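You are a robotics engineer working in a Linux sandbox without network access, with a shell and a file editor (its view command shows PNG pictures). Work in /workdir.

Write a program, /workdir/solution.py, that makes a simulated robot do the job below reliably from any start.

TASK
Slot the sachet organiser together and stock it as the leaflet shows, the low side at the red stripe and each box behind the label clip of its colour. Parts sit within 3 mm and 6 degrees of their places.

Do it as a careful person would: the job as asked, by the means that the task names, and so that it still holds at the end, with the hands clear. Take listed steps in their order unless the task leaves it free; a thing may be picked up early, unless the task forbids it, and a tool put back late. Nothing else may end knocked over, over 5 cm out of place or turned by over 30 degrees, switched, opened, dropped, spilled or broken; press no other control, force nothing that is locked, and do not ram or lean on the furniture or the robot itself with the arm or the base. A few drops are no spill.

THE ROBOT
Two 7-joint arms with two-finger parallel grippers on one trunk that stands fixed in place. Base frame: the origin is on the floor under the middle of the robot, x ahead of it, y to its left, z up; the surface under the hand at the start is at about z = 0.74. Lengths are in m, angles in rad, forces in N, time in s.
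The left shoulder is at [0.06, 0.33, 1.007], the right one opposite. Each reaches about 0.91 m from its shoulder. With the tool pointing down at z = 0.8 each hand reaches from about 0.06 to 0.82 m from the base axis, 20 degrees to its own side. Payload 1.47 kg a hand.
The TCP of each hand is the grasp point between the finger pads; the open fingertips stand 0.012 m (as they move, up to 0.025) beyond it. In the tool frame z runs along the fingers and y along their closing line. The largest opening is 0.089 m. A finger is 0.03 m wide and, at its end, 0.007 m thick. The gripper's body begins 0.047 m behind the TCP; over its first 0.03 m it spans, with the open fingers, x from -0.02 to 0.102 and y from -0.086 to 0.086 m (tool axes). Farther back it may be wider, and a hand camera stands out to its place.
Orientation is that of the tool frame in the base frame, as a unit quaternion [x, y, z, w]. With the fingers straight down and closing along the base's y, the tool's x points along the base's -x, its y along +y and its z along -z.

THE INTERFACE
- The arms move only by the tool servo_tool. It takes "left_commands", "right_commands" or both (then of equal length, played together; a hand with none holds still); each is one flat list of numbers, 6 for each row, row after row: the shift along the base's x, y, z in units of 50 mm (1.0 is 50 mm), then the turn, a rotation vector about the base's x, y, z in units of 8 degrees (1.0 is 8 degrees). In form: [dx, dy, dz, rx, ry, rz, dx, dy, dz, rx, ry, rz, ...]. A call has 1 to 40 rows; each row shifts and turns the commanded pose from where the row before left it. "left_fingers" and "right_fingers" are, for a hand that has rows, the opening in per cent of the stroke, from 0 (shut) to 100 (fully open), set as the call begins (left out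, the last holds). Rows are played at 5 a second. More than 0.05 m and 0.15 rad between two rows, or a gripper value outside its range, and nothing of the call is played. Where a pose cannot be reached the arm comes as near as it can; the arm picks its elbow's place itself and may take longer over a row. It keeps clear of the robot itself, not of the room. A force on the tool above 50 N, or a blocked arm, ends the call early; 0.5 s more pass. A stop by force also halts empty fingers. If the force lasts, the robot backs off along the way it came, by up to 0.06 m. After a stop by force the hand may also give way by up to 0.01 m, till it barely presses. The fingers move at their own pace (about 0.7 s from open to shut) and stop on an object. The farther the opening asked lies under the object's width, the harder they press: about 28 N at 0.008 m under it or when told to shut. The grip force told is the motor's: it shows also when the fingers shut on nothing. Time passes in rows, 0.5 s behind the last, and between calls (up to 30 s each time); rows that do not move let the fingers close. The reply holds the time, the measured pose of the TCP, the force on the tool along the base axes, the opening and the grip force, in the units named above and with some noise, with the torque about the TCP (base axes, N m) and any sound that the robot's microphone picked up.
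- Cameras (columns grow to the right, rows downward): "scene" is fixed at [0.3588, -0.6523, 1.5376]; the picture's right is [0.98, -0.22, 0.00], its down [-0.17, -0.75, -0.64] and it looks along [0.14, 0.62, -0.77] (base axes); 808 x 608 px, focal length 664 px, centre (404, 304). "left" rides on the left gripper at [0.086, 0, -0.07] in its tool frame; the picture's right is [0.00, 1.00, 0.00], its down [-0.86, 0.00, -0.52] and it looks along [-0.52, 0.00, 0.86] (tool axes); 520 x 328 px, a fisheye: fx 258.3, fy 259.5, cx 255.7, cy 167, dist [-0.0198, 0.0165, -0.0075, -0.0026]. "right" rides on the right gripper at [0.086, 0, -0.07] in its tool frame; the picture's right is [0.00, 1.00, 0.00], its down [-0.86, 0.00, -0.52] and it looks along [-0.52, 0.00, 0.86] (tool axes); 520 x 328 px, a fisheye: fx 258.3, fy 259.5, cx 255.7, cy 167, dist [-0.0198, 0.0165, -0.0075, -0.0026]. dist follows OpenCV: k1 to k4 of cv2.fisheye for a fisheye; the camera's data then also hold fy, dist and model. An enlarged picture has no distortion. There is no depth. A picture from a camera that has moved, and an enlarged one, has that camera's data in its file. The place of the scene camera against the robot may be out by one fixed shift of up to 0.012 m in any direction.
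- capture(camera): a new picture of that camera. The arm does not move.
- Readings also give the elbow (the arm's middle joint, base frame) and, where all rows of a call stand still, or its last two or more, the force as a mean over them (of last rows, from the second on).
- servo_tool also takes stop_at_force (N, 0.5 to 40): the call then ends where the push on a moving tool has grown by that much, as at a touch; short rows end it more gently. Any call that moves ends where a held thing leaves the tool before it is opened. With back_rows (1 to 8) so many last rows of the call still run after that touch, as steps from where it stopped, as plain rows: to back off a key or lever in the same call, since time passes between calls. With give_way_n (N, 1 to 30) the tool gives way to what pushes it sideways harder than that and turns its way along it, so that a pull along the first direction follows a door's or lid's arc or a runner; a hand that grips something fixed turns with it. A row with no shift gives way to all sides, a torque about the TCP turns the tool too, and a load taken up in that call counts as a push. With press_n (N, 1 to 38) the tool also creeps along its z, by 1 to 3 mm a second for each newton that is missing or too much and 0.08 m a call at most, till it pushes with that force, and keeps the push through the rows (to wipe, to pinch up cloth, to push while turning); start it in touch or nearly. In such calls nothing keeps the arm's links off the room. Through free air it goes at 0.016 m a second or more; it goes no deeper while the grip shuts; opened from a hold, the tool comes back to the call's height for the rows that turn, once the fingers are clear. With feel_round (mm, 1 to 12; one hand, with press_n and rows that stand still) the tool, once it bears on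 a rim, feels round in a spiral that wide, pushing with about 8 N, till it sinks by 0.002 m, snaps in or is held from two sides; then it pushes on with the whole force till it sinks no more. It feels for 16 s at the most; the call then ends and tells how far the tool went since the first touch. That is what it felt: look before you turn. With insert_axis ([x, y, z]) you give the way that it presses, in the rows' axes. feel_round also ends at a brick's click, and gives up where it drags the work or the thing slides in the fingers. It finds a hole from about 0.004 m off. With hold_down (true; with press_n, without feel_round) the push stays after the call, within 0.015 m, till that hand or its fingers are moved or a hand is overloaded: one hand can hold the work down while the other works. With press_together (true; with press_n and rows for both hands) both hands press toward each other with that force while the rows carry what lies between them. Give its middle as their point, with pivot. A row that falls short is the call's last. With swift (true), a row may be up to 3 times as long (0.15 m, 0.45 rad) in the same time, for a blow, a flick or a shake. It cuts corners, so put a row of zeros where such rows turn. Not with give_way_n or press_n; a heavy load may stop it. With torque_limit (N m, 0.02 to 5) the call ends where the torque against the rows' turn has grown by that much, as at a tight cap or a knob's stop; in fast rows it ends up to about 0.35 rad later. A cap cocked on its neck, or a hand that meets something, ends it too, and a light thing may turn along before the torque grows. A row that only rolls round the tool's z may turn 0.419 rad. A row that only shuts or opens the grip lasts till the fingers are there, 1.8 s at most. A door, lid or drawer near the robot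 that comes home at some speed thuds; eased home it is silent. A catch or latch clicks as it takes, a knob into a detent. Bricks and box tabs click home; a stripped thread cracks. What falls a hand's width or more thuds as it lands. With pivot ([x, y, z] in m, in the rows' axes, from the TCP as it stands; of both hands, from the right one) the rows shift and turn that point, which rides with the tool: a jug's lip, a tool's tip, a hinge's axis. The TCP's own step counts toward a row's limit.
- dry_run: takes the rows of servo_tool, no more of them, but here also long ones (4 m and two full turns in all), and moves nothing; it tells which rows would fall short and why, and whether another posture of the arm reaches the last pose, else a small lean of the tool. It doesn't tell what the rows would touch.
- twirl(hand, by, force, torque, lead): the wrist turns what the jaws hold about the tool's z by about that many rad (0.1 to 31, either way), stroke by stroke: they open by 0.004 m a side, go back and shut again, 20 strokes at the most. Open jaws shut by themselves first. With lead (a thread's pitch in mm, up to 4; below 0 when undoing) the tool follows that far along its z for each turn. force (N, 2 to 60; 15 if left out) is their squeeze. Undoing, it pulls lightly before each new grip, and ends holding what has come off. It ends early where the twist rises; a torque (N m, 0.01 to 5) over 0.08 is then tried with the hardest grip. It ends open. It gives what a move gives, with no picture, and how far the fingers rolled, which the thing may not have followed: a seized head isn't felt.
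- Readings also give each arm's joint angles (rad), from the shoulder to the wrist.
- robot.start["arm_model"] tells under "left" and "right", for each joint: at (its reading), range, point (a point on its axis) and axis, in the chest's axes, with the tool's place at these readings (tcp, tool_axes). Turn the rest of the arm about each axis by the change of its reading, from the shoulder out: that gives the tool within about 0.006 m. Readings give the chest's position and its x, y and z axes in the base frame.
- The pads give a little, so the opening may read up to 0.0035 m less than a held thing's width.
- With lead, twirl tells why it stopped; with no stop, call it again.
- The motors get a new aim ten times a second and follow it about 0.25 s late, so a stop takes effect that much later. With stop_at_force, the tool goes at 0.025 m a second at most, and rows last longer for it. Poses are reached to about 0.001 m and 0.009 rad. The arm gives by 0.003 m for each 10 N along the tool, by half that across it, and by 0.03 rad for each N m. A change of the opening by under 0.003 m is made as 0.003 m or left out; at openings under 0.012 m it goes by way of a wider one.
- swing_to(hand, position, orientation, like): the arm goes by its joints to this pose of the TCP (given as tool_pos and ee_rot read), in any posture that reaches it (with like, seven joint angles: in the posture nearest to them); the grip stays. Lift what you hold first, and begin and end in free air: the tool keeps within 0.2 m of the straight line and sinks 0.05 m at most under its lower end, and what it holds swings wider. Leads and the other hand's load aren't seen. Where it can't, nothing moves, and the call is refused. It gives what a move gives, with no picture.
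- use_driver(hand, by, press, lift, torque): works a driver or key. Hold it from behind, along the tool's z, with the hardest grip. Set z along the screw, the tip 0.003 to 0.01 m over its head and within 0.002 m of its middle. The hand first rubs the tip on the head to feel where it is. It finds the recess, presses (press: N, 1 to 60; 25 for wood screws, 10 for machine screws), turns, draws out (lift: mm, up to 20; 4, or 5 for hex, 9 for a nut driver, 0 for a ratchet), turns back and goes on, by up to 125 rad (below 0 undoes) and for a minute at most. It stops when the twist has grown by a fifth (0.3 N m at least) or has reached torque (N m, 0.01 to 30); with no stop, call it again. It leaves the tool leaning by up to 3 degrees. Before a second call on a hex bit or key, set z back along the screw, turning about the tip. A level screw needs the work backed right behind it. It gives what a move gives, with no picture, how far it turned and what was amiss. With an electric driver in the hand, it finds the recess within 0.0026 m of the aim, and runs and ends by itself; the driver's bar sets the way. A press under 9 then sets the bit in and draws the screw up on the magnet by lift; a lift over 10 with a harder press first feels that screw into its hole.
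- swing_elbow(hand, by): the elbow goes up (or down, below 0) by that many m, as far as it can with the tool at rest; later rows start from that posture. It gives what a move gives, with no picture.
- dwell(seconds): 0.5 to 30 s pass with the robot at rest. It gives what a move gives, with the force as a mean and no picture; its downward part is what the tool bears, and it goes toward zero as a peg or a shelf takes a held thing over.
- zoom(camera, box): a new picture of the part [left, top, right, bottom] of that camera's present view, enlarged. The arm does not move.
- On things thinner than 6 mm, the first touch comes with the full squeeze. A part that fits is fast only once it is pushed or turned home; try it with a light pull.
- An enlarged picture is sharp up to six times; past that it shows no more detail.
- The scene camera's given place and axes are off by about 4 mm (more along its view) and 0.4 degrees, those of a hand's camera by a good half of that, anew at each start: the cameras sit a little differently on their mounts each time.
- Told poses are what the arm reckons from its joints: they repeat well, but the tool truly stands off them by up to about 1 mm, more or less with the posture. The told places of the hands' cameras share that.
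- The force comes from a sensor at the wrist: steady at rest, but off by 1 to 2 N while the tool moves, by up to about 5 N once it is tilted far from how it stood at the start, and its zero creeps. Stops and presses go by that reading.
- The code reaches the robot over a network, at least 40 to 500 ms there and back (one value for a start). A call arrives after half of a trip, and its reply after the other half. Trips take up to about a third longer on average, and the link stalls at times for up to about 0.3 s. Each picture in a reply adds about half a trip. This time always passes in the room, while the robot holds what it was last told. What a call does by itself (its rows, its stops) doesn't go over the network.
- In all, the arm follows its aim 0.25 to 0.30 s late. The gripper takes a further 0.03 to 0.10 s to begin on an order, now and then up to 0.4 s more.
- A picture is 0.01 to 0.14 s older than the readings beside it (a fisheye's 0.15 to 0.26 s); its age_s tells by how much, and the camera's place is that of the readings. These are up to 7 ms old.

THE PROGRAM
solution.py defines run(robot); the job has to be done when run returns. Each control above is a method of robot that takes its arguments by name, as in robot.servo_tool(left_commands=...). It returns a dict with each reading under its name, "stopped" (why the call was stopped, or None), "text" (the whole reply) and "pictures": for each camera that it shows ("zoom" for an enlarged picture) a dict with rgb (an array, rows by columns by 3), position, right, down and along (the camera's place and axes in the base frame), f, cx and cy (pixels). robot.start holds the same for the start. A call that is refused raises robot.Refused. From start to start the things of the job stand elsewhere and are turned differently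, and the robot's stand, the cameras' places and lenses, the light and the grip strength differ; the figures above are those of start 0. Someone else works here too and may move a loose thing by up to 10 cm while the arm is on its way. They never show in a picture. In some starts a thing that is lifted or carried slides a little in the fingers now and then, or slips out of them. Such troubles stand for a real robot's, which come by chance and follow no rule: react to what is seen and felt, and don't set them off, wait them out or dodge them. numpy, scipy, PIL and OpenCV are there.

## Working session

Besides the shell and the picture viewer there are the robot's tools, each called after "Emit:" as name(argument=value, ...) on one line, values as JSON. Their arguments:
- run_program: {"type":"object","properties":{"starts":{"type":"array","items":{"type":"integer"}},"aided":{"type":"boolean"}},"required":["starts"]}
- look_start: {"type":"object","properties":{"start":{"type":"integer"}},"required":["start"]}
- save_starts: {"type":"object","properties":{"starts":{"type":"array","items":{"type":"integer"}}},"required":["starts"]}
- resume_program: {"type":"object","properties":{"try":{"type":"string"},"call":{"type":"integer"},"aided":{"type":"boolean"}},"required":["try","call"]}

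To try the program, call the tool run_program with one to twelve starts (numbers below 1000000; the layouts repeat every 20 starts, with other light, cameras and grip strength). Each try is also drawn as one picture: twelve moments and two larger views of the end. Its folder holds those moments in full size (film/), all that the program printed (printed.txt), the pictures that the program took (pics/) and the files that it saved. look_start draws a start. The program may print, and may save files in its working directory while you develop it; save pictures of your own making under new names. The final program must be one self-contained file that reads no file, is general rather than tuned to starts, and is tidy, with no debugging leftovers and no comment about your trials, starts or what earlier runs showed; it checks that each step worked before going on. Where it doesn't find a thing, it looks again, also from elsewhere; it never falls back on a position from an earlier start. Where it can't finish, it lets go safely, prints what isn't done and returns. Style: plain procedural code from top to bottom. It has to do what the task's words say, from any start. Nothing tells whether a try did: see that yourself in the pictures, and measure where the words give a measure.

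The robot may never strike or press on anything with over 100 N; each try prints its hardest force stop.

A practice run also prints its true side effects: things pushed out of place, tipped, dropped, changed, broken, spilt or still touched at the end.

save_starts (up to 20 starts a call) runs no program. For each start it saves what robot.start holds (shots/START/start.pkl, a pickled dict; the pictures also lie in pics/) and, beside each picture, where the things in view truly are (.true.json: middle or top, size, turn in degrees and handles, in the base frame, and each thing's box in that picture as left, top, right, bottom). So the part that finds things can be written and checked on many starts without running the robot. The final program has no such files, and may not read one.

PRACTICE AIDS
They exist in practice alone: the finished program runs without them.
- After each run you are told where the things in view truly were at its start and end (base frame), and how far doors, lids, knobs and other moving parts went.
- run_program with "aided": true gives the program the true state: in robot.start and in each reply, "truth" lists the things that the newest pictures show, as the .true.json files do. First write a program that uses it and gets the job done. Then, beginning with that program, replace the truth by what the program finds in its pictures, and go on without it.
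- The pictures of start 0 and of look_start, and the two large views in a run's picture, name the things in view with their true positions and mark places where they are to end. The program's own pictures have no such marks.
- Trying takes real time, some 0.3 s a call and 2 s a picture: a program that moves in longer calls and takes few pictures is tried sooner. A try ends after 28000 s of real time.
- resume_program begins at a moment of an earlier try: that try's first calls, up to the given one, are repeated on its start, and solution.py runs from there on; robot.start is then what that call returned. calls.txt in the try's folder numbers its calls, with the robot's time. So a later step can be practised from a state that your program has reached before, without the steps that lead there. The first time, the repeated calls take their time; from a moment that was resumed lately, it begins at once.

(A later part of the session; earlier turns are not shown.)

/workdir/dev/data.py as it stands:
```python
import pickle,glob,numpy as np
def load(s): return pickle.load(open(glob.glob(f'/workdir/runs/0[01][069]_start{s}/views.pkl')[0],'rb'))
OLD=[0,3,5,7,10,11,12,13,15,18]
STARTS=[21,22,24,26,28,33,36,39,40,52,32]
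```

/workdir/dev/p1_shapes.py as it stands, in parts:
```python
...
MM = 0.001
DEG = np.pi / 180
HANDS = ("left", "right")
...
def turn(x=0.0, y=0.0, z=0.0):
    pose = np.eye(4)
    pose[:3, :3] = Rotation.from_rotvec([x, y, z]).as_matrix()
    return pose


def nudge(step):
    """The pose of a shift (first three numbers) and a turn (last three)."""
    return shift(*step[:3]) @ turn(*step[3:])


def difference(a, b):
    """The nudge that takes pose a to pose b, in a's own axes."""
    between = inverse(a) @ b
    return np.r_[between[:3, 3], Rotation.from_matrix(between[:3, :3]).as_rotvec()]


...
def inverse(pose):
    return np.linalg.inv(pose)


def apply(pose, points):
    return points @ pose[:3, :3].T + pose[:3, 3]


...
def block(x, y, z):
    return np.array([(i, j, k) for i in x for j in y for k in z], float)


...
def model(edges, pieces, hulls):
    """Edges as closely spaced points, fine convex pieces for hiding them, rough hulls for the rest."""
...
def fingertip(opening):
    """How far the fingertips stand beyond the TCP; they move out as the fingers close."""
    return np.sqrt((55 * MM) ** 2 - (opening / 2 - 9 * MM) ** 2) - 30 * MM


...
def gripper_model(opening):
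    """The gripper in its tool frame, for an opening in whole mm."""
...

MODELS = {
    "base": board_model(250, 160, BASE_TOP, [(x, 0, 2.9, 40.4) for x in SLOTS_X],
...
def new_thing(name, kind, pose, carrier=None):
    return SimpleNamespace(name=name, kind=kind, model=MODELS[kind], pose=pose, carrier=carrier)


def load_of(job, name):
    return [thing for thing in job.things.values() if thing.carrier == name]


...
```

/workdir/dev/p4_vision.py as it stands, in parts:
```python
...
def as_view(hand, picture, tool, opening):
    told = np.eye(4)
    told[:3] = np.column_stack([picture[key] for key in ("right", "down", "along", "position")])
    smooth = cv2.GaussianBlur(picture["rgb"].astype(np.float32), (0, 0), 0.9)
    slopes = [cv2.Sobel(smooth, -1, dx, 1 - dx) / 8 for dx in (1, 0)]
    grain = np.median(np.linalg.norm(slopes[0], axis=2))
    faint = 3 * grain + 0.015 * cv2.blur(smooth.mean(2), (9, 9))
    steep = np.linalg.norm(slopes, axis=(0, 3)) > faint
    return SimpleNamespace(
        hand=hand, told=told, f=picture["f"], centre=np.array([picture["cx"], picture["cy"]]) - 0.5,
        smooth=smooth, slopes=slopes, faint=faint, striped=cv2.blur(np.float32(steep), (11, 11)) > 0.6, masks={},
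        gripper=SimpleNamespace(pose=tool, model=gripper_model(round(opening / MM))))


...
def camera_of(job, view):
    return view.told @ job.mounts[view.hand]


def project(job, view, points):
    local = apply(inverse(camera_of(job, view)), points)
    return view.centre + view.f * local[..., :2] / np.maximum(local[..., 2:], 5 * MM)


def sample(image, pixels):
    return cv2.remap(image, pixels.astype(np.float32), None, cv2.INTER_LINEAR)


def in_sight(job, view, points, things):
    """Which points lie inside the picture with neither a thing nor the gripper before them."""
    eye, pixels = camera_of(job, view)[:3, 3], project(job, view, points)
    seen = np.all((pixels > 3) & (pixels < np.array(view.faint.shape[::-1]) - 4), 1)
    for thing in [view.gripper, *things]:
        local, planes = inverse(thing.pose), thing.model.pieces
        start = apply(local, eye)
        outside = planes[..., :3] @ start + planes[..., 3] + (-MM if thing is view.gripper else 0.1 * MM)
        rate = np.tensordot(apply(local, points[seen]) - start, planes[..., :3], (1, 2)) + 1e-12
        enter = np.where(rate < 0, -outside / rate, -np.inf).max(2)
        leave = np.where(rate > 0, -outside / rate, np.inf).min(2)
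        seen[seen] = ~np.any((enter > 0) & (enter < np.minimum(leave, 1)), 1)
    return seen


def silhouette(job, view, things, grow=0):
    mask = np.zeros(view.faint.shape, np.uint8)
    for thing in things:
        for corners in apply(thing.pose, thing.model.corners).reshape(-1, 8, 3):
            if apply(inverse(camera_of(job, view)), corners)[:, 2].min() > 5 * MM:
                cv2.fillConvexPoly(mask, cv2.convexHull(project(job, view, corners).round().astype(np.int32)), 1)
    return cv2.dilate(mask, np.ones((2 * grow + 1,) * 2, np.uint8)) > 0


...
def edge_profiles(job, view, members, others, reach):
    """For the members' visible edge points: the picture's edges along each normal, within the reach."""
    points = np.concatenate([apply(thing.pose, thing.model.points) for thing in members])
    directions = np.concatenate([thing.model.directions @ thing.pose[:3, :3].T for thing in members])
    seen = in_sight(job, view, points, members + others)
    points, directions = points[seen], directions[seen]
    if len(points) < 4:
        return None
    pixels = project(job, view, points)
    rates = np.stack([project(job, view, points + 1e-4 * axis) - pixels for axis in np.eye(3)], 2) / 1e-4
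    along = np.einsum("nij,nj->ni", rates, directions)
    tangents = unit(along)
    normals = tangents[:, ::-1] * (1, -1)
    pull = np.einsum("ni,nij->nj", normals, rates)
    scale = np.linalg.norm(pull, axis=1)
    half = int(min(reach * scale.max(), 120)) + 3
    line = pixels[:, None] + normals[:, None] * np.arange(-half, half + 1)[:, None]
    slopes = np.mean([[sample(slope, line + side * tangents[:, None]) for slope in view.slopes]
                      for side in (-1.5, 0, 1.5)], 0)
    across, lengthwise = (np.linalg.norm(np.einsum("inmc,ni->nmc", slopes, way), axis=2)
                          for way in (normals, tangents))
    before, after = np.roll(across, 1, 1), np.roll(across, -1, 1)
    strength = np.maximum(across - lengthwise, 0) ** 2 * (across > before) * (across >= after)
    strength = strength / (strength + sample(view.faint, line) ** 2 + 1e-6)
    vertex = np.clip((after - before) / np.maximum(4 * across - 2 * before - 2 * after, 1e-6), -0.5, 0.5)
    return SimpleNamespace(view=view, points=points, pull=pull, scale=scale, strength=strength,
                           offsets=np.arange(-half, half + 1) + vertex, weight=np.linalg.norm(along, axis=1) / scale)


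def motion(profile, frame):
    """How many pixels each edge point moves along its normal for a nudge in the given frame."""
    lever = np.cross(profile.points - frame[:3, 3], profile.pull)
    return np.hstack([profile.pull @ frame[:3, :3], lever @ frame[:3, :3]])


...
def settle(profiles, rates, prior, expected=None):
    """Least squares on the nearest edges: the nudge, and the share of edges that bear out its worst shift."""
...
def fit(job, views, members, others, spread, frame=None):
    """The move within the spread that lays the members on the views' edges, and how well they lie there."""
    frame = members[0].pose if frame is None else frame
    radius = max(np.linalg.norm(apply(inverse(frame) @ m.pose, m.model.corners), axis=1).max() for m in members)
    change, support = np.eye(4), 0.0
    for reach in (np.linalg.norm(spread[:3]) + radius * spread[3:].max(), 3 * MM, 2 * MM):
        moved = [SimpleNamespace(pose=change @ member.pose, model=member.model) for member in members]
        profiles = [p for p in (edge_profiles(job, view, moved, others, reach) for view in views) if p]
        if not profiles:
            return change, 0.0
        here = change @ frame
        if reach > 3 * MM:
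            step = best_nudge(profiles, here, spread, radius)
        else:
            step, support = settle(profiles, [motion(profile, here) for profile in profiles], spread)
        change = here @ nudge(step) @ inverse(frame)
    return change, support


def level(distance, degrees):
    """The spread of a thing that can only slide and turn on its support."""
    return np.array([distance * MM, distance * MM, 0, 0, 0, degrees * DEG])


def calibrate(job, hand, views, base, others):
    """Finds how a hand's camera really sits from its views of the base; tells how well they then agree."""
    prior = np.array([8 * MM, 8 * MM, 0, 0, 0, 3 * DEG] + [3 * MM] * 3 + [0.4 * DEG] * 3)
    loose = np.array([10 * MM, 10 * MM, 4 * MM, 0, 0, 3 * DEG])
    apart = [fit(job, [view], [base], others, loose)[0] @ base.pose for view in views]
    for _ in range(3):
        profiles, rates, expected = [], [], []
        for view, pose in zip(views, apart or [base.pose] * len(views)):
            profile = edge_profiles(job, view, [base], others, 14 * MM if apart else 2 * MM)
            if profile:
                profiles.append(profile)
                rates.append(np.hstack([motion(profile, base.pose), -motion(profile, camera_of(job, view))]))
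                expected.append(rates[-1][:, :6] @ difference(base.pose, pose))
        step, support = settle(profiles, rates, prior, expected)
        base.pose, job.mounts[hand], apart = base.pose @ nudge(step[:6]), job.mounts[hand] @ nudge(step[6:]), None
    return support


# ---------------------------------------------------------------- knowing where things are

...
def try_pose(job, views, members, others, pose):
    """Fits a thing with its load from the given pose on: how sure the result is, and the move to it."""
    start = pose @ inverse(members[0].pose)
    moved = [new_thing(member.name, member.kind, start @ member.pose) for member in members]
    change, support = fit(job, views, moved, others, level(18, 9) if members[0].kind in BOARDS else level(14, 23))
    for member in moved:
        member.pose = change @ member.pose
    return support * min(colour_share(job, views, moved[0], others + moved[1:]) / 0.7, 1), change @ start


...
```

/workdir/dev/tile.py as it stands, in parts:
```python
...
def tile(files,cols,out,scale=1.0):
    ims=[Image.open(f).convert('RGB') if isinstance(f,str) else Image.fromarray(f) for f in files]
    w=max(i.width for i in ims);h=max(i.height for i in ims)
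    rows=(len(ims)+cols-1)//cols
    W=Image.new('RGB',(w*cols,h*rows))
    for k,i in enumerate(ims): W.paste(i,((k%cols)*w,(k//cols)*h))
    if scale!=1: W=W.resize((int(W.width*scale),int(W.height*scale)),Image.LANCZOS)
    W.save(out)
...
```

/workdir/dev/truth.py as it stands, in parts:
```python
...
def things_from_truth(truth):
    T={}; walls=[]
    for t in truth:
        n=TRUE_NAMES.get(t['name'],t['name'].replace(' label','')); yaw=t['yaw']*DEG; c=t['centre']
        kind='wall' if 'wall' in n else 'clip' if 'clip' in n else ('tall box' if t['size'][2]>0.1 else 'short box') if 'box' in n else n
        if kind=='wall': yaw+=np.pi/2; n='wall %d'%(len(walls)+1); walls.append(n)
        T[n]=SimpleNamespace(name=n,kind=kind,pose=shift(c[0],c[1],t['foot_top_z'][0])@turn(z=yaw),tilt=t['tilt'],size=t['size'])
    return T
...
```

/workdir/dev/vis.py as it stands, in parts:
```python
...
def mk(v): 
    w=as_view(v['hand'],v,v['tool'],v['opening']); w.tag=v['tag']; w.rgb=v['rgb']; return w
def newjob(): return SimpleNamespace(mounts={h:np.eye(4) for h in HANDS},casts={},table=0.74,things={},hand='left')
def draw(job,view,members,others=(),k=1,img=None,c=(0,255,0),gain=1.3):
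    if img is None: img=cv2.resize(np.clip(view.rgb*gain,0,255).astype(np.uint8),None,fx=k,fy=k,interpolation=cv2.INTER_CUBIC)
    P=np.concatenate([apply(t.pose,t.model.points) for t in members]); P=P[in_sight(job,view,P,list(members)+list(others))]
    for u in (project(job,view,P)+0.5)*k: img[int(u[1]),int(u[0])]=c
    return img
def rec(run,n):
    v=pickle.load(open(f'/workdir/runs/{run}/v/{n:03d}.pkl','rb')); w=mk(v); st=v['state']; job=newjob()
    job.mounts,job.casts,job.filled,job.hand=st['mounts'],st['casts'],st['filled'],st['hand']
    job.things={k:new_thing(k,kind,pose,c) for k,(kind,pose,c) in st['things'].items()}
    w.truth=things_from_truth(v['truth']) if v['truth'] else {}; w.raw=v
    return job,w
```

View /workdir/pics/t.png

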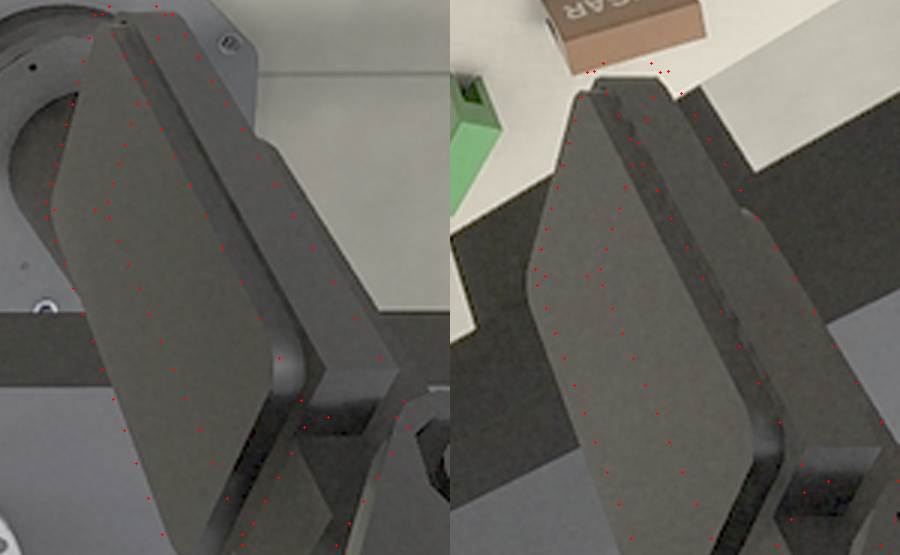

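```bash
cd /workdir; python3 - <<'E'
p='dev/p1_shapes.py'; s=open(p).read()
s=s.replace('''MODELS = {''','''def pads_model(opening):
    """The two edges of each open finger pad that stand out against the table, in the tool frame."""
    pad, tip = opening / 2 / MM, fingertip(opening) / MM
    edges = [[(-12, y, tip + A[0]), (10, y, tip + A[0])] for y in (-pad - A[2], pad + A[2])]
    edges += [[(-15 + A[1], y, tip - 5), (-15 + A[1], y, tip - 32)] for y in (-pad - A[2], pad + A[2])]
    palm = [block((-19, 19), (-pad, pad), (-75, -60))]
    return model(edges, palm, palm)


A = [0, 0, 0]
MODELS = {''')
open(p,'w').write(s)
p='dev/p4_vision.py'; s=open(p).read()
s=s.replace('''    for thing in [view.gripper, *things]:
''','''    for thing in things:
''').replace('seen = in_sight(job, view, points, members + others)','seen = in_sight(job, view, points, members + others + ([] if members[0] is view.pads else [view.gripper]))')
s=s.replace('''        gripper=SimpleNamespace(pose=tool, model=gripper_model(round(opening / MM))))''','''        gripper=SimpleNamespace(pose=tool, model=gripper_model(round(opening / MM))), opening=opening)''')
s=s.replace("members + others + ([] if members[0] is view.pads else [view.gripper]))","members + others + [view.gripper] * (members[0].kind != \"pads\"))")
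s=s.replace("moved = [SimpleNamespace(pose=change @ member.pose, model=member.model) for member in members]","moved = [placed(member, change @ member.pose) for member in members]")
s=s.replace("moved = [new_thing(member.name, member.kind, start @ member.pose) for member in members]","moved = [placed(member, start @ member.pose) for member in members]")
old=s[s.index('def calibrate('):s.index('# ---------------------------------------------------------------- knowing')]
s=s.replace(old,'''def calibrate(job, hand, views, base):
    """Finds how a hand's camera really sits from its views of the base and of its own finger pads."""
    prior = np.array([8 * MM, 8 * MM, 0, 0, 0, 3 * DEG] + [3 * MM] * 3 + [0.4 * DEG] * 3)
    sights = []
    for view in views:
        pads = SimpleNamespace(kind="pads", pose=view.gripper.pose, model=pads_model(view.opening))
        for thing, spread in ((base, [10, 10, 4, 0, 0, 3 * DEG / MM]), (pads, [5, 5, 5, 0, 0, 0])):
            change = fit(job, [view], [thing], [], np.array(spread) * MM)[0]
            sights.append((view, thing, difference(thing.pose, change @ thing.pose)))
    for reach in (14 * MM, 2 * MM, 2 * MM):
        profiles, rates, expected = [], [], []
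        for view, thing, offset in sights:
            profile = edge_profiles(job, view, [thing], [], reach)
            if profile:
                own = motion(profile, thing.pose)
                profiles.append(profile)
                rates.append(np.hstack([own * (thing is base), -motion(profile, camera_of(job, view))]))
                expected.append(own @ offset * (reach > 2 * MM))
        step, support = settle(profiles, rates, prior, expected)
        base.pose, job.mounts[hand] = base.pose @ nudge(step[:6]), job.mounts[hand] @ nudge(step[6:])
    return support


''')
open(p,'w').write(s)
p='dev/p1_shapes.py'; s=open(p).read()
s=s.replace('''def load_of(''','''def placed(thing, pose):
    return SimpleNamespace(**{**vars(thing), "pose": pose})


def load_of(''')
open(p,'w').write(s)
E
sed -i 's/P=P\[in_sight(job,view,P,list(members)+list(others))\]/P=P[in_sight(job,view,P,list(members)+list(others)+[view.gripper])]/; s/np.clip(view.rgb\*gain,0,255)/np.clip(view.rgb*float(gain),0,255)/' dev/vis.py
cat > dev/t_cal2.py <<'E'
exec(open('/workdir/dev/vis.py').read())
np.set_printoptions(suppress=True,precision=2,linewidth=160)
def sets():
    for s in (41,42,43,44,45,47,48,50):
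        run='016_start%d'%s; job,_=rec(run,9); V=[rec(run,n)[1] for n in range(9,15)]
        for h in HANDS: yield s,h,job.things['base'].pose,[v for v in V if v.hand==h]
    for s in STARTS:
        d=load(s); B=things_from_truth(d['start']['truth'])['base'].pose
        for h in HANDS: yield s,h,B,[mk(v) for v in d['views'] if v['tag']=='cal' and v['hand']==h]
A[:]=eval(sys.argv[1]); M=[];D=[]
for s,h,B,V in sets():
    job=newjob(); base=new_thing('base','base',B); sup=calibrate(job,h,V,base); m=difference(np.eye(4),job.mounts[h])/([MM]*3+[DEG]*3)
    r=[]
    for v in V:
        pads=SimpleNamespace(kind='pads',pose=v.gripper.pose,model=pads_model(v.opening)); c,ps=fit(job,[v],[pads],[],np.array([1,1,1,0,0,0])*MM*1.001)
        c2,bs=fit(job,[v],[base],[],level(2,0.7)); r.append(np.r_[difference(pads.pose,c@pads.pose)[:3]/MM,ps,difference(base.pose,c2@base.pose)[[0,1]]/MM])
    r=np.array(r); t=v.gripper.pose; cam=inverse(t)@v.told
    d=difference(np.eye(4),cam@job.mounts[h]@inverse(cam))/([MM]*3+[DEG]*3); M.append(m); D.append(d)
    if len(sys.argv)>2: print(s,h[0],'%.2f'%sup,d,'pads',r[:,:3].mean(0),r[:,3],'base %.2f'%np.abs(r[:,4:]).max())
print('mount mean',np.mean(M,0),'sd',np.std(M,0)); print('at tcp mean',np.mean(D,0),'sd',np.std(D,0))
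E
OMP_NUM_THREADS=1 python3 dev/t_cal2.py "[0,0,0]" v | tail -22
```

```text
22 l 0.65 [ 2.08 -0.23  0.9   0.13 -0.01 -0.81] pads [ 0.52 -0.33 -1.85] [0.84 0.81 0.76] base 0.12
22 r 0.64 [-2.92  2.95 -0.57 -0.22  0.15  1.17] pads [-0.14 -0.18 -1.04] [0.58 0.55 0.57] base 0.06
24 l 0.51 [-1.68  1.61 -0.22  0.09  0.18  0.19] pads [ 0.13  0.04 -1.22] [0.88 0.78 0.78] base 0.59
24 r 0.63 [1.96 2.5  2.08 0.1  0.04 0.04] pads [ 0.57  0.51 -0.81] [0.98 0.86 0.81] base 0.14
26 l 0.65 [-1.06  2.37  1.51  0.06  0.11 -0.08] pads [ 0.78  0.07 -1.37] [0.83 0.93 0.88] base 0.18
26 r 0.55 [ 1.03 -1.6  -5.25 -0.18 -0.14  0.22] pads [ 0.62 -0.42 -1.12] [0.89 0.72 0.75] base 0.38
28 l 0.62 [ 2.58  3.02 -1.43  0.43  0.06  0.46] pads [ 0.05  0.04 -0.69] [0.8  0.92 0.71] base 0.29
28 r 0.68 [ 0.03  0.18 -1.56  0.15 -0.05  0.71] pads [ 0.48  0.05 -1.32] [0.91 0.77 0.87] base 0.23
33 l 0.57 [ 0.01 -1.65  0.13 -0.03 -0.05 -0.22] pads [ 0.6   0.04 -1.29] [0.73 0.69 0.62] base 0.11
33 r 0.66 [-2.1  -1.91  2.    0.17  0.15  0.49] pads [ 0.09  0.22 -1.2 ] [0.56 0.73 0.85] base 0.15
36 l 0.59 [-1.37  0.16  0.65  0.14 -0.   -0.27] pads [ 0.06 -0.02 -1.57] [0.85 0.94 0.63] base 0.31
36 r 0.56 [ 0.77  1.93 -0.9   0.02  0.09  0.69] pads [-0.08  0.23 -1.6 ] [0.66 0.87 0.65] base 0.55
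39 l 0.60 [ 1.93 -1.42 -3.45  0.06  0.06 -0.14] pads [ 0.54 -0.11  0.  ] [0.95 0.94 0.85] base 0.07
39 r 0.61 [-2.54  0.5  -0.9  -0.07  0.14  0.06] pads [-0.15 -0.13 -1.2 ] [0.96 0.86 0.64] base 0.45
40 l 0.58 [-1.04 -1.51 -0.45 -0.   -0.29  0.05] pads [ 0.73 -0.02 -1.07] [0.83 0.89 0.77] base 0.52
40 r 0.62 [-0.38  3.51  2.85  0.22  0.26  1.04] pads [ 0.27  0.24 -1.37] [0.8  0.73 0.63] base 0.11
52 l 0.57 [-0.09 -0.92 -1.31 -0.35 -0.01 -1.35] pads [ 0.08 -0.07 -0.74] [0.47 0.46 0.51] base 0.31
52 r 0.57 [-2.01  1.41  2.25 -0.23  0.15 -0.79] pads [ 0.31 -0.05 -1.26] [0.79 0.51 0.73] base 0.15
32 l 0.57 [-0.48  0.61 -1.17  0.14  0.12 -1.22] pads [-0.71  0.22 -1.3 ] [0.73 0.35 0.51] base 0.58
32 r 0.61 [ 1.21  0.7   4.9  -0.25 -0.02 -0.47] pads [ 0.38  0.01 -0.33] [0.82 0.65 0.9 ] base 0.14
mount mean [ 0.35  0.28  0.22  0.06  0.02 -0.03] sd [2.09 1.47 2.69 0.13 0.38 0.51]
at tcp mean [-0.27  0.41  0.13  0.    0.06 -0.04] sd [1.83 1.79 2.46 0.16 0.13 0.61]
```

```bash
cd /workdir; python3 - <<'E'
p='dev/t_cal2.py'; s=open(p).read()
s=s.replace("M=[];D=[]","M=[];D=[];RR=[]").replace("r=np.array(r);","r=np.array(r); RR.append(np.r_[r[:,:4].mean(0),np.abs(r[:,4:]).max()]);")
s+="print('pads',np.mean(RR,0),np.std(RR,0))\n"
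open(p,'w').write(s)
E
(OMP_NUM_THREADS=1 python3 dev/t_cal2.py "[-1.5,0.3,0]" >/tmp/o1 & OMP_NUM_THREADS=1 python3 dev/t_cal2.py "[0,0.5,0.5]" > /tmp/o2; wait); cat /tmp/o1 /tmp/o2
```

```text
mount mean [ 0.44  0.23  0.11  0.05 -0.01 -0.  ] sd [1.98 1.43 2.67 0.14 0.26 0.3 ]
at tcp mean [-0.2   0.43  0.05  0.01  0.05  0.  ] sd [1.8  1.8  2.43 0.16 0.14 0.36]
pads [ 0.08 -0.01  0.09  0.84  0.3 ] [0.35 0.2  0.41 0.09 0.19]
mount mean [ 0.39 -0.61  0.03 -0.12  0.01 -0.02] sd [2.22 1.38 2.65 0.16 0.33 0.37]
at tcp mean [ 0.36  0.42  0.15  0.   -0.12 -0.02] sd [1.71 1.85 2.44 0.16 0.16 0.47]
pads [-0.64 -0.01 -0.38  0.82  0.29] [0.43 0.21 0.42 0.09 0.17]
```

```bash
cd /workdir; python3 - <<'E'
p='dev/p1_shapes.py'; s=open(p).read()
old=s[s.index('    pad, tip = opening / 2 / MM, fingertip(opening) / MM'):s.index('    palm = [')]
s=s.replace(old,'''    pad, tip = opening / 2 / MM, fingertip(opening) / MM
    edges = [[(-12, y, tip - 1.4), (10, y, tip - 1.4)] for y in (-pad, pad)]
    edges += [[(-14.65, y, tip - 5), (-14.65, y, tip - 32)] for y in (-pad, pad)]
''').replace('A = [0, 0, 0]\n','')
open(p,'w').write(s)
E
cat > /tmp/i.py <<'E'
exec(open('/workdir/dev/vis.py').read())
from PIL import Image
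import re
MT={}
for s in (41,42,43,44,45,47,48,50):
    run='016_start%d'%s; job,_=rec(run,9); V=[rec(run,n)[1] for n in range(9,15)]; job.mounts={h:np.eye(4) for h in HANDS}
    for h in HANDS: calibrate(job,h,[v for v in V if v.hand==h],job.things['base'])
    MT[run]=job.mounts
pickle.dump(MT,open('/tmp/MT.pkl','wb'))
ims=[]
for run in ('016_start41','016_start42','016_start43','016_start44'):
    for name,n in re.findall(r'  locate = (\w+ box) v(\d+) True',open(f'/workdir/runs/{run}/log.txt').read()):
        if int(n)<15: continue
        job,w=rec(run,int(n)); job.mounts=MT[run]
        if name not in w.truth: continue
        tp=w.truth[name].pose; top=113 if 'brown' in name else 75; k=3
        if apply(inverse(tp),camera_of(job,w)[:3,3])[1]<0: tp=tp@turn(z=np.pi)
        X,Y=np.meshgrid(np.arange(-32,32,1/k),np.arange(28,-24,-1/k))
        im=np.clip(sample(w.rgb,project(job,w,apply(tp,np.stack([X,Y,0*X+top],-1)*MM)))*1.2,0,255).astype(np.uint8)
        for x in (-25.5,25.5): im[::5,int((x+32)*k)]=(0,255,255)
        for y in (-18,18): im[int((28-y)*k),::5]=(0,255,255)
        ims.append(im)
tile(ims[:18],6,'/workdir/pics/t.png',1)
E
python3 /tmp/i.py
```

```text
(no output)
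```

View /workdir/pics/t.png

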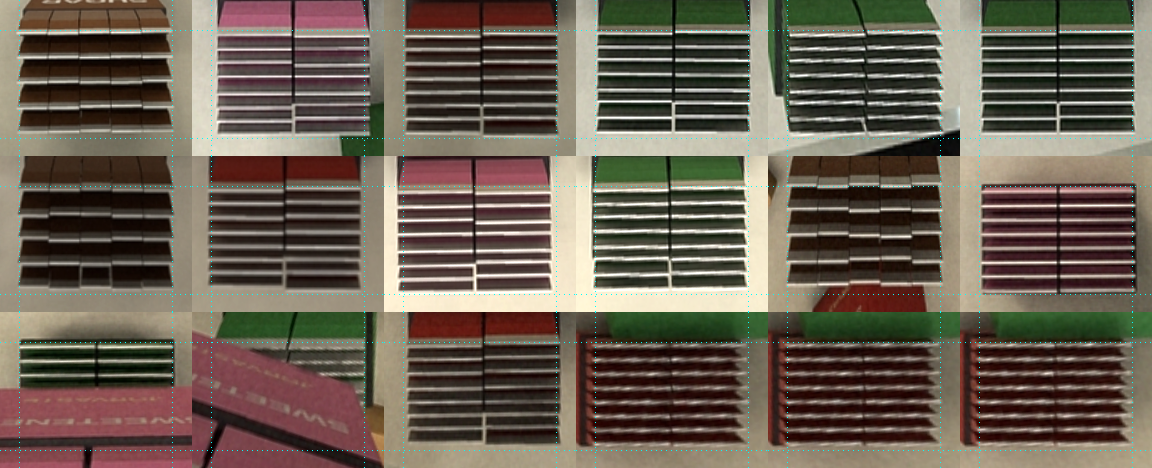

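```bash
cd /workdir; ls; ls dev; wc -l dev/p*.py; cat dev/build.sh; cat dev/p1*.py
```

```text
dev
pics
runs
shots
solution.py
start0
basic.py
build.sh
data.py
dbg.py
meas.py
p1_shapes.py
p2_arms.py
p3_plans.py
p4_vision.py
p5_job.py
sum.py
t_cal.py
t_cal2.py
t_col.py
t_find.py
t_plan.py
tile.py
truth.py
vis.py
x1.py
x2.py
x3.py
x4.py
x5.py
  288 dev/p1_shapes.py
  171 dev/p2_arms.py
   79 dev/p3_plans.py
  322 dev/p4_vision.py
  205 dev/p5_job.py
 1065 total
#!/bin/sh
cd /workdir/dev; cat p1_shapes.py p2_arms.py p3_plans.py p4_vision.py "$@" > ../solution.py; cd ..; python3 -c "import runpy; runpy.run_path('solution.py')" && wc -l solution.py
"""Slots the sachet organiser together and stocks it, in the order of its leaflet.

Every thing is a small 3D model whose edges are fitted to pictures from the hand cameras.
Poses are 4 x 4 matrices in the robot's base frame. A model's origin is the middle of its
underside, its x runs along it and the fingers normally close along its y.
"""
from functools import cache
from itertools import product
from types import SimpleNamespace

import cv2
import numpy as np
from scipy.spatial import ConvexHull
from scipy.spatial.transform import Rotation

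MM = 0.001
DEG = np.pi / 180
HANDS = ("left", "right")
TABLE = 0.74


# ---------------------------------------------------------------- poses

def shift(x=0.0, y=0.0, z=0.0):
    pose = np.eye(4)
    pose[:3, 3] = x, y, z
    return pose


def turn(x=0.0, y=0.0, z=0.0):
    pose = np.eye(4)
    pose[:3, :3] = Rotation.from_rotvec([x, y, z]).as_matrix()
    return pose


def nudge(step):
    """The pose of a shift (first three numbers) and a turn (last three)."""
    return shift(*step[:3]) @ turn(*step[3:])


def difference(a, b):
    """The nudge that takes pose a to pose b, in a's own axes."""
    between = inverse(a) @ b
    return np.r_[between[:3, 3], Rotation.from_matrix(between[:3, :3]).as_rotvec()]


def distance(a, b):
    return np.linalg.norm(a[:3, 3] - b[:3, 3])


def near(a, b, reach, degrees):
    step = difference(a, b)
    return np.linalg.norm(step[:3]) < reach and np.linalg.norm(step[3:]) < degrees * DEG


def inverse(pose):
    return np.linalg.inv(pose)


def apply(pose, points):
    return points @ pose[:3, :3].T + pose[:3, 3]


def unit(vectors):
    return vectors / np.maximum(np.linalg.norm(vectors, axis=-1, keepdims=True), 1e-12)


def heading(pose):
    return np.arctan2(pose[1, 0], pose[0, 0])


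def wrap(angle):
    return (angle + np.pi) % (2 * np.pi) - np.pi


def pointing_down(yaw, lean=0.0):
    """Fingers down with the camera on the side of yaw; a positive lean raises the camera."""
    return turn(z=yaw) @ turn(x=np.pi) @ turn(y=lean)


# ---------------------------------------------------------------- models (drawn in mm)

SLOTS_X = (-106.5, -35.5, 35.5, 106.5)
CELLS_X = (-71.0, 0.0, 71.0)
RAILS_Y = (-57.0, 0.0, 57.0)
RAIL_HEIGHTS = (50.0, 68.0, 86.0)
BASE_TOP = 14.0
TAB = 8.0
RECESS = 5.0
CLIP_SLOT, HEADER_SLOT = 13.0, 22.0


def block(x, y, z):
    return np.array([(i, j, k) for i in x for j in y for k in z], float)


def planes_of(corners):
    """The faces of a convex solid as rows (normal, offset), padded to eight; inside is negative."""
    faces = np.unique(np.round(ConvexHull(corners).equations, 6) + 0.0, axis=0)
    return np.resize(faces, (8, 4))


def model(edges, pieces, hulls):
    """Edges as closely spaced points, fine convex pieces for hiding them, rough hulls for the rest."""
    points, directions = [], []
    for a, b in np.array(edges, float):
        length = np.linalg.norm(b - a)
        count = max(2, int(length / 3))
        if length > 2.5:
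            points += [a + (b - a) * t for t in np.linspace(1.2 / length, 1 - 1.2 / length, count)]
            directions += [(b - a) / length] * count
    return SimpleNamespace(
        points=np.array(points) * MM, directions=np.array(directions),
        pieces=np.array([planes_of(piece * MM) for piece in pieces]),
        hulls=np.array([planes_of(hull * MM) for hull in hulls]),
        corners=np.concatenate(hulls) * MM)


def outline(x, y, z, corner=0.0):
    """The straight sides of a level rectangle with rounded corners."""
    return ([[(x[0] + corner, j, z), (x[1] - corner, j, z)] for j in y]
            + [[(i, y[0] + corner, z), (i, y[1] - corner, z)] for i in x])


def block_edges(corners):
    return [[corners[i], corners[i + step]] for step in (1, 2, 4) for i in range(8) if not i & step]


def plate_model(under, over, hull):
    """A 5 mm plate between two profiles of (x, z) points, both drawn from left to right."""
    ring = under + over[::-1]
    edges = [[(x, -2.5, z), (x, 2.5, z)] for x, z in ring]
    for (x0, z0), (x1, z1) in zip(ring, ring[1:] + ring[:1]):
        edges += [[(x0, y, z0), (x1, y, z1)] for y in (-2.5, 2.5)]
    cuts = sorted({x for x, _ in ring})
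    pieces = []
    for left, right in zip(cuts, cuts[1:]):
        pieces.append(np.array([
            (x, y, np.interp(x, *np.transpose(profile)))
            for x in (left + 0.01, right - 0.01) for y in (-2.5, 2.5) for profile in (under, over)]))
    return model(edges, pieces, [np.array([(x, y, z) for x, z in hull for y in (-2.5, 2.5)], float)])


def notch(x, width, floor, rim):
    """Profile points of a notch with a 2 mm lead-in; rim gives the edge's height at an x."""
    a, b = x - width / 2, x + width / 2
    lead = 2 * np.sign(floor - rim(x))
    return [(a - 2, rim(a - 2)), (a, rim(a) + lead), (a, floor),
            (b, floor), (b, rim(b) + lead), (b + 2, rim(b + 2))]


def wall_top(x):
    return TAB + 68 + x * 18 / 57


def wall_model():
    under = [(-70, TAB), (-40, TAB), (-40, 1.5), (-38.5, 0), (38.5, 0), (40, 1.5), (40, TAB), (70, TAB)]
    over = [(-70, wall_top(-70) - 2), (-68, wall_top(-68))]
    for x, height in zip(RAILS_Y, RAIL_HEIGHTS):
        over += notch(x, 6, TAB + height / 2 - 0.5, wall_top)
    over += [(68, wall_top(68)), (70, wall_top(70) - 2)]
    return plate_model(under, over, [(-70, 0), (70, 0), (70, wall_top(68)), (-70, wall_top(-70))])


def rail_model(height, recesses, width):
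    under, over = [(-120, 2), (-118, 0)], [(-120, height - 2), (-118, height)]
    for x in SLOTS_X:
        under += notch(x, 6, height / 2 + 0.5, lambda _: 0)
    for x in recesses:
        over += notch(x, width, height - RECESS, lambda _: height)
    under += [(118, 0), (120, 2)]
    over += [(118, height), (120, height - 2)]
    return plate_model(under, over, [(-120, 0), (120, 0), (120, height), (-120, height)])


def blocks_model(*blocks):
    return model([edge for corners in blocks for edge in block_edges(corners)], blocks, blocks)


def box_model(body, height):
    """A carton; the sachets that stand out of it hide things but give no edges."""
    solids = [block((-28, 28), (-20, 20), (0, body)), block((-26, 26), (-18, 18), (body, height))]
    return model(block_edges(solids[0]), solids, solids)


def board_model(length, width, height, slots, marks=()):
    """A board whose slots, given as (x, y, half length, half width), have a 1.5 mm lead-in."""
    x, y = (-length / 2, length / 2), (-width / 2, width / 2)
    edges = outline(x, y, height, 6) + list(marks)
    for (i, j, a, b), lead in product(slots, (0, 1.5)):
        edges += outline((i - a - lead, i + a + lead), (j - b - lead, j + b + lead), height - 1.5 + lead)
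    return model(edges, [block(x, y, (0, height - 1.5))], [block(x, y, (0, height))])


def fingertip(opening):
    """How far the fingertips stand beyond the TCP; they move out as the fingers close."""
    return np.sqrt((55 * MM) ** 2 - (opening / 2 - 9 * MM) ** 2) - 30 * MM


@cache
def gripper_model(opening):
    """The gripper in its tool frame, for an opening in whole mm."""
    pad, tip = opening / 2, fingertip(opening * MM) / MM
    finger = [block((-16, 16), (pad, pad + 7), (tip - 42, tip)),
              block((-9, 9), (pad, pad + 13.5), (tip - 46, tip - 8)),
              block((-19, 19), (0, pad + 34), (-75, tip - 44))]
    rest = [block((-38, 38), (-52, 52), (-150, -60)), block((38, 104), (-19, 19), (-110, -56)),
            block((-50, 50), (-50, 50), (-260, -150))]
    return blocks_model(*finger, *[corners * (1, -1, 1) for corners in finger], *rest)


def pads_model(opening):
    """The two edges of each open finger pad that stand out against the table, in the tool frame."""
    pad, tip = opening / 2 / MM, fingertip(opening) / MM
    edges = [[(-12, y, tip - 1.4), (10, y, tip - 1.4)] for y in (-pad, pad)]
    edges += [[(-14.65, y, tip - 5), (-14.65, y, tip - 32)] for y in (-pad, pad)]
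    palm = [block((-19, 19), (-pad, pad), (-75, -60))]
    return model(edges, palm, palm)


MODELS = {
    "base": board_model(250, 160, BASE_TOP, [(x, 0, 2.9, 40.4) for x in SLOTS_X],
                        outline((-100, 100), (-78, -72), BASE_TOP)[1:]),
    "wall rack": board_model(110, 160, 16, [(0, y, 40.6, 3.1) for y in (-60, -20, 20, 60)]),
    "rail rack": board_model(256, 156, 16, [(0, y, 120.6, 3.1) for y in (-60, -20, 20)]),
    "wall": wall_model(),
    "low rail": rail_model(RAIL_HEIGHTS[0], CELLS_X, 35.4),
    "medium rail": rail_model(RAIL_HEIGHTS[1], CELLS_X, 35.4),
    "tall rail": rail_model(RAIL_HEIGHTS[2], (0,), 61.4),
    "header": blocks_model(block((-30, 30), (-6, 6), (0, 30)), block((-70, 70), (-2.5, 2.5), (30, 75))),
    "clip": blocks_model(block((-17, 17), (-6, 6), (0, 22))),
    "short box": box_model(55, 75),
    "tall box": box_model(81, 113),
}

# What the two racks hold, and where.
RACKS = {
    "wall rack": [(f"wall {i + 1}", "wall", shift(0, y * MM, 8 * MM)) for i, y in enumerate((60, 20, -20, -60))],
    "rail rack": [("low rail", "low rail", shift(0, -60 * MM, 4 * MM)),
                  ("medium rail", "medium rail", shift(0, -20 * MM, 4 * MM)),
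                  ("tall rail", "tall rail", shift(0, 20 * MM, 4 * MM)),
                  ("header", "header", shift(0, 60 * MM, 16 * MM))],
}

# The leaflet's plan, left to right as seen from the red stripe.
FRONT_ROW = ("green", "red", "pink")
BACK_ROW = ("brown", "blue", "yellow")


def leaflet():
    """The leaflet's steps, each with the seats on the base that it fills."""
    def seat(x, y, z):
        return shift(x * MM, y * MM, (BASE_TOP + z) * MM)

    rows = list(zip((FRONT_ROW, BACK_ROW), RAILS_Y, RAIL_HEIGHTS))
    return [
        {f"slot {i + 1}": seat(x, 0, -TAB) @ turn(z=np.pi / 2) for i, x in enumerate(SLOTS_X)},
        *[{f"{size} rail": seat(0, y, 0)} for size, y in zip(("tall", "medium", "low"), RAILS_Y[::-1])],
        {f"{colour} clip": seat(x, y, height - RECESS - CLIP_SLOT)
         for colours, y, height in rows for colour, x in zip(colours, CELLS_X)},
        {"header": seat(0, RAILS_Y[2], RAIL_HEIGHTS[2] - RECESS - HEADER_SLOT)},
        *[{f"{colour} box": seat(x, y + RAILS_Y[2] / 2, 0) for colour, x in zip(colours, CELLS_X)}
          for colours, y, _ in rows[::-1]],
    ]


STEPS = leaflet()
SEATS = {name: seat for step in STEPS for name, seat in step.items()}


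def new_thing(name, kind, pose, carrier=None):
    return SimpleNamespace(name=name, kind=kind, model=MODELS[kind], pose=pose, carrier=carrier)


def placed(thing, pose):
    return SimpleNamespace(**{**vars(thing), "pose": pose})


def load_of(job, name):
    return [thing for thing in job.things.values() if thing.carrier == name]


def all_but(job, things):
    return [other for other in job.things.values() if all(other.name != thing.name for thing in things)]


def corners_of(thing):
    return apply(thing.pose, thing.model.corners)
```

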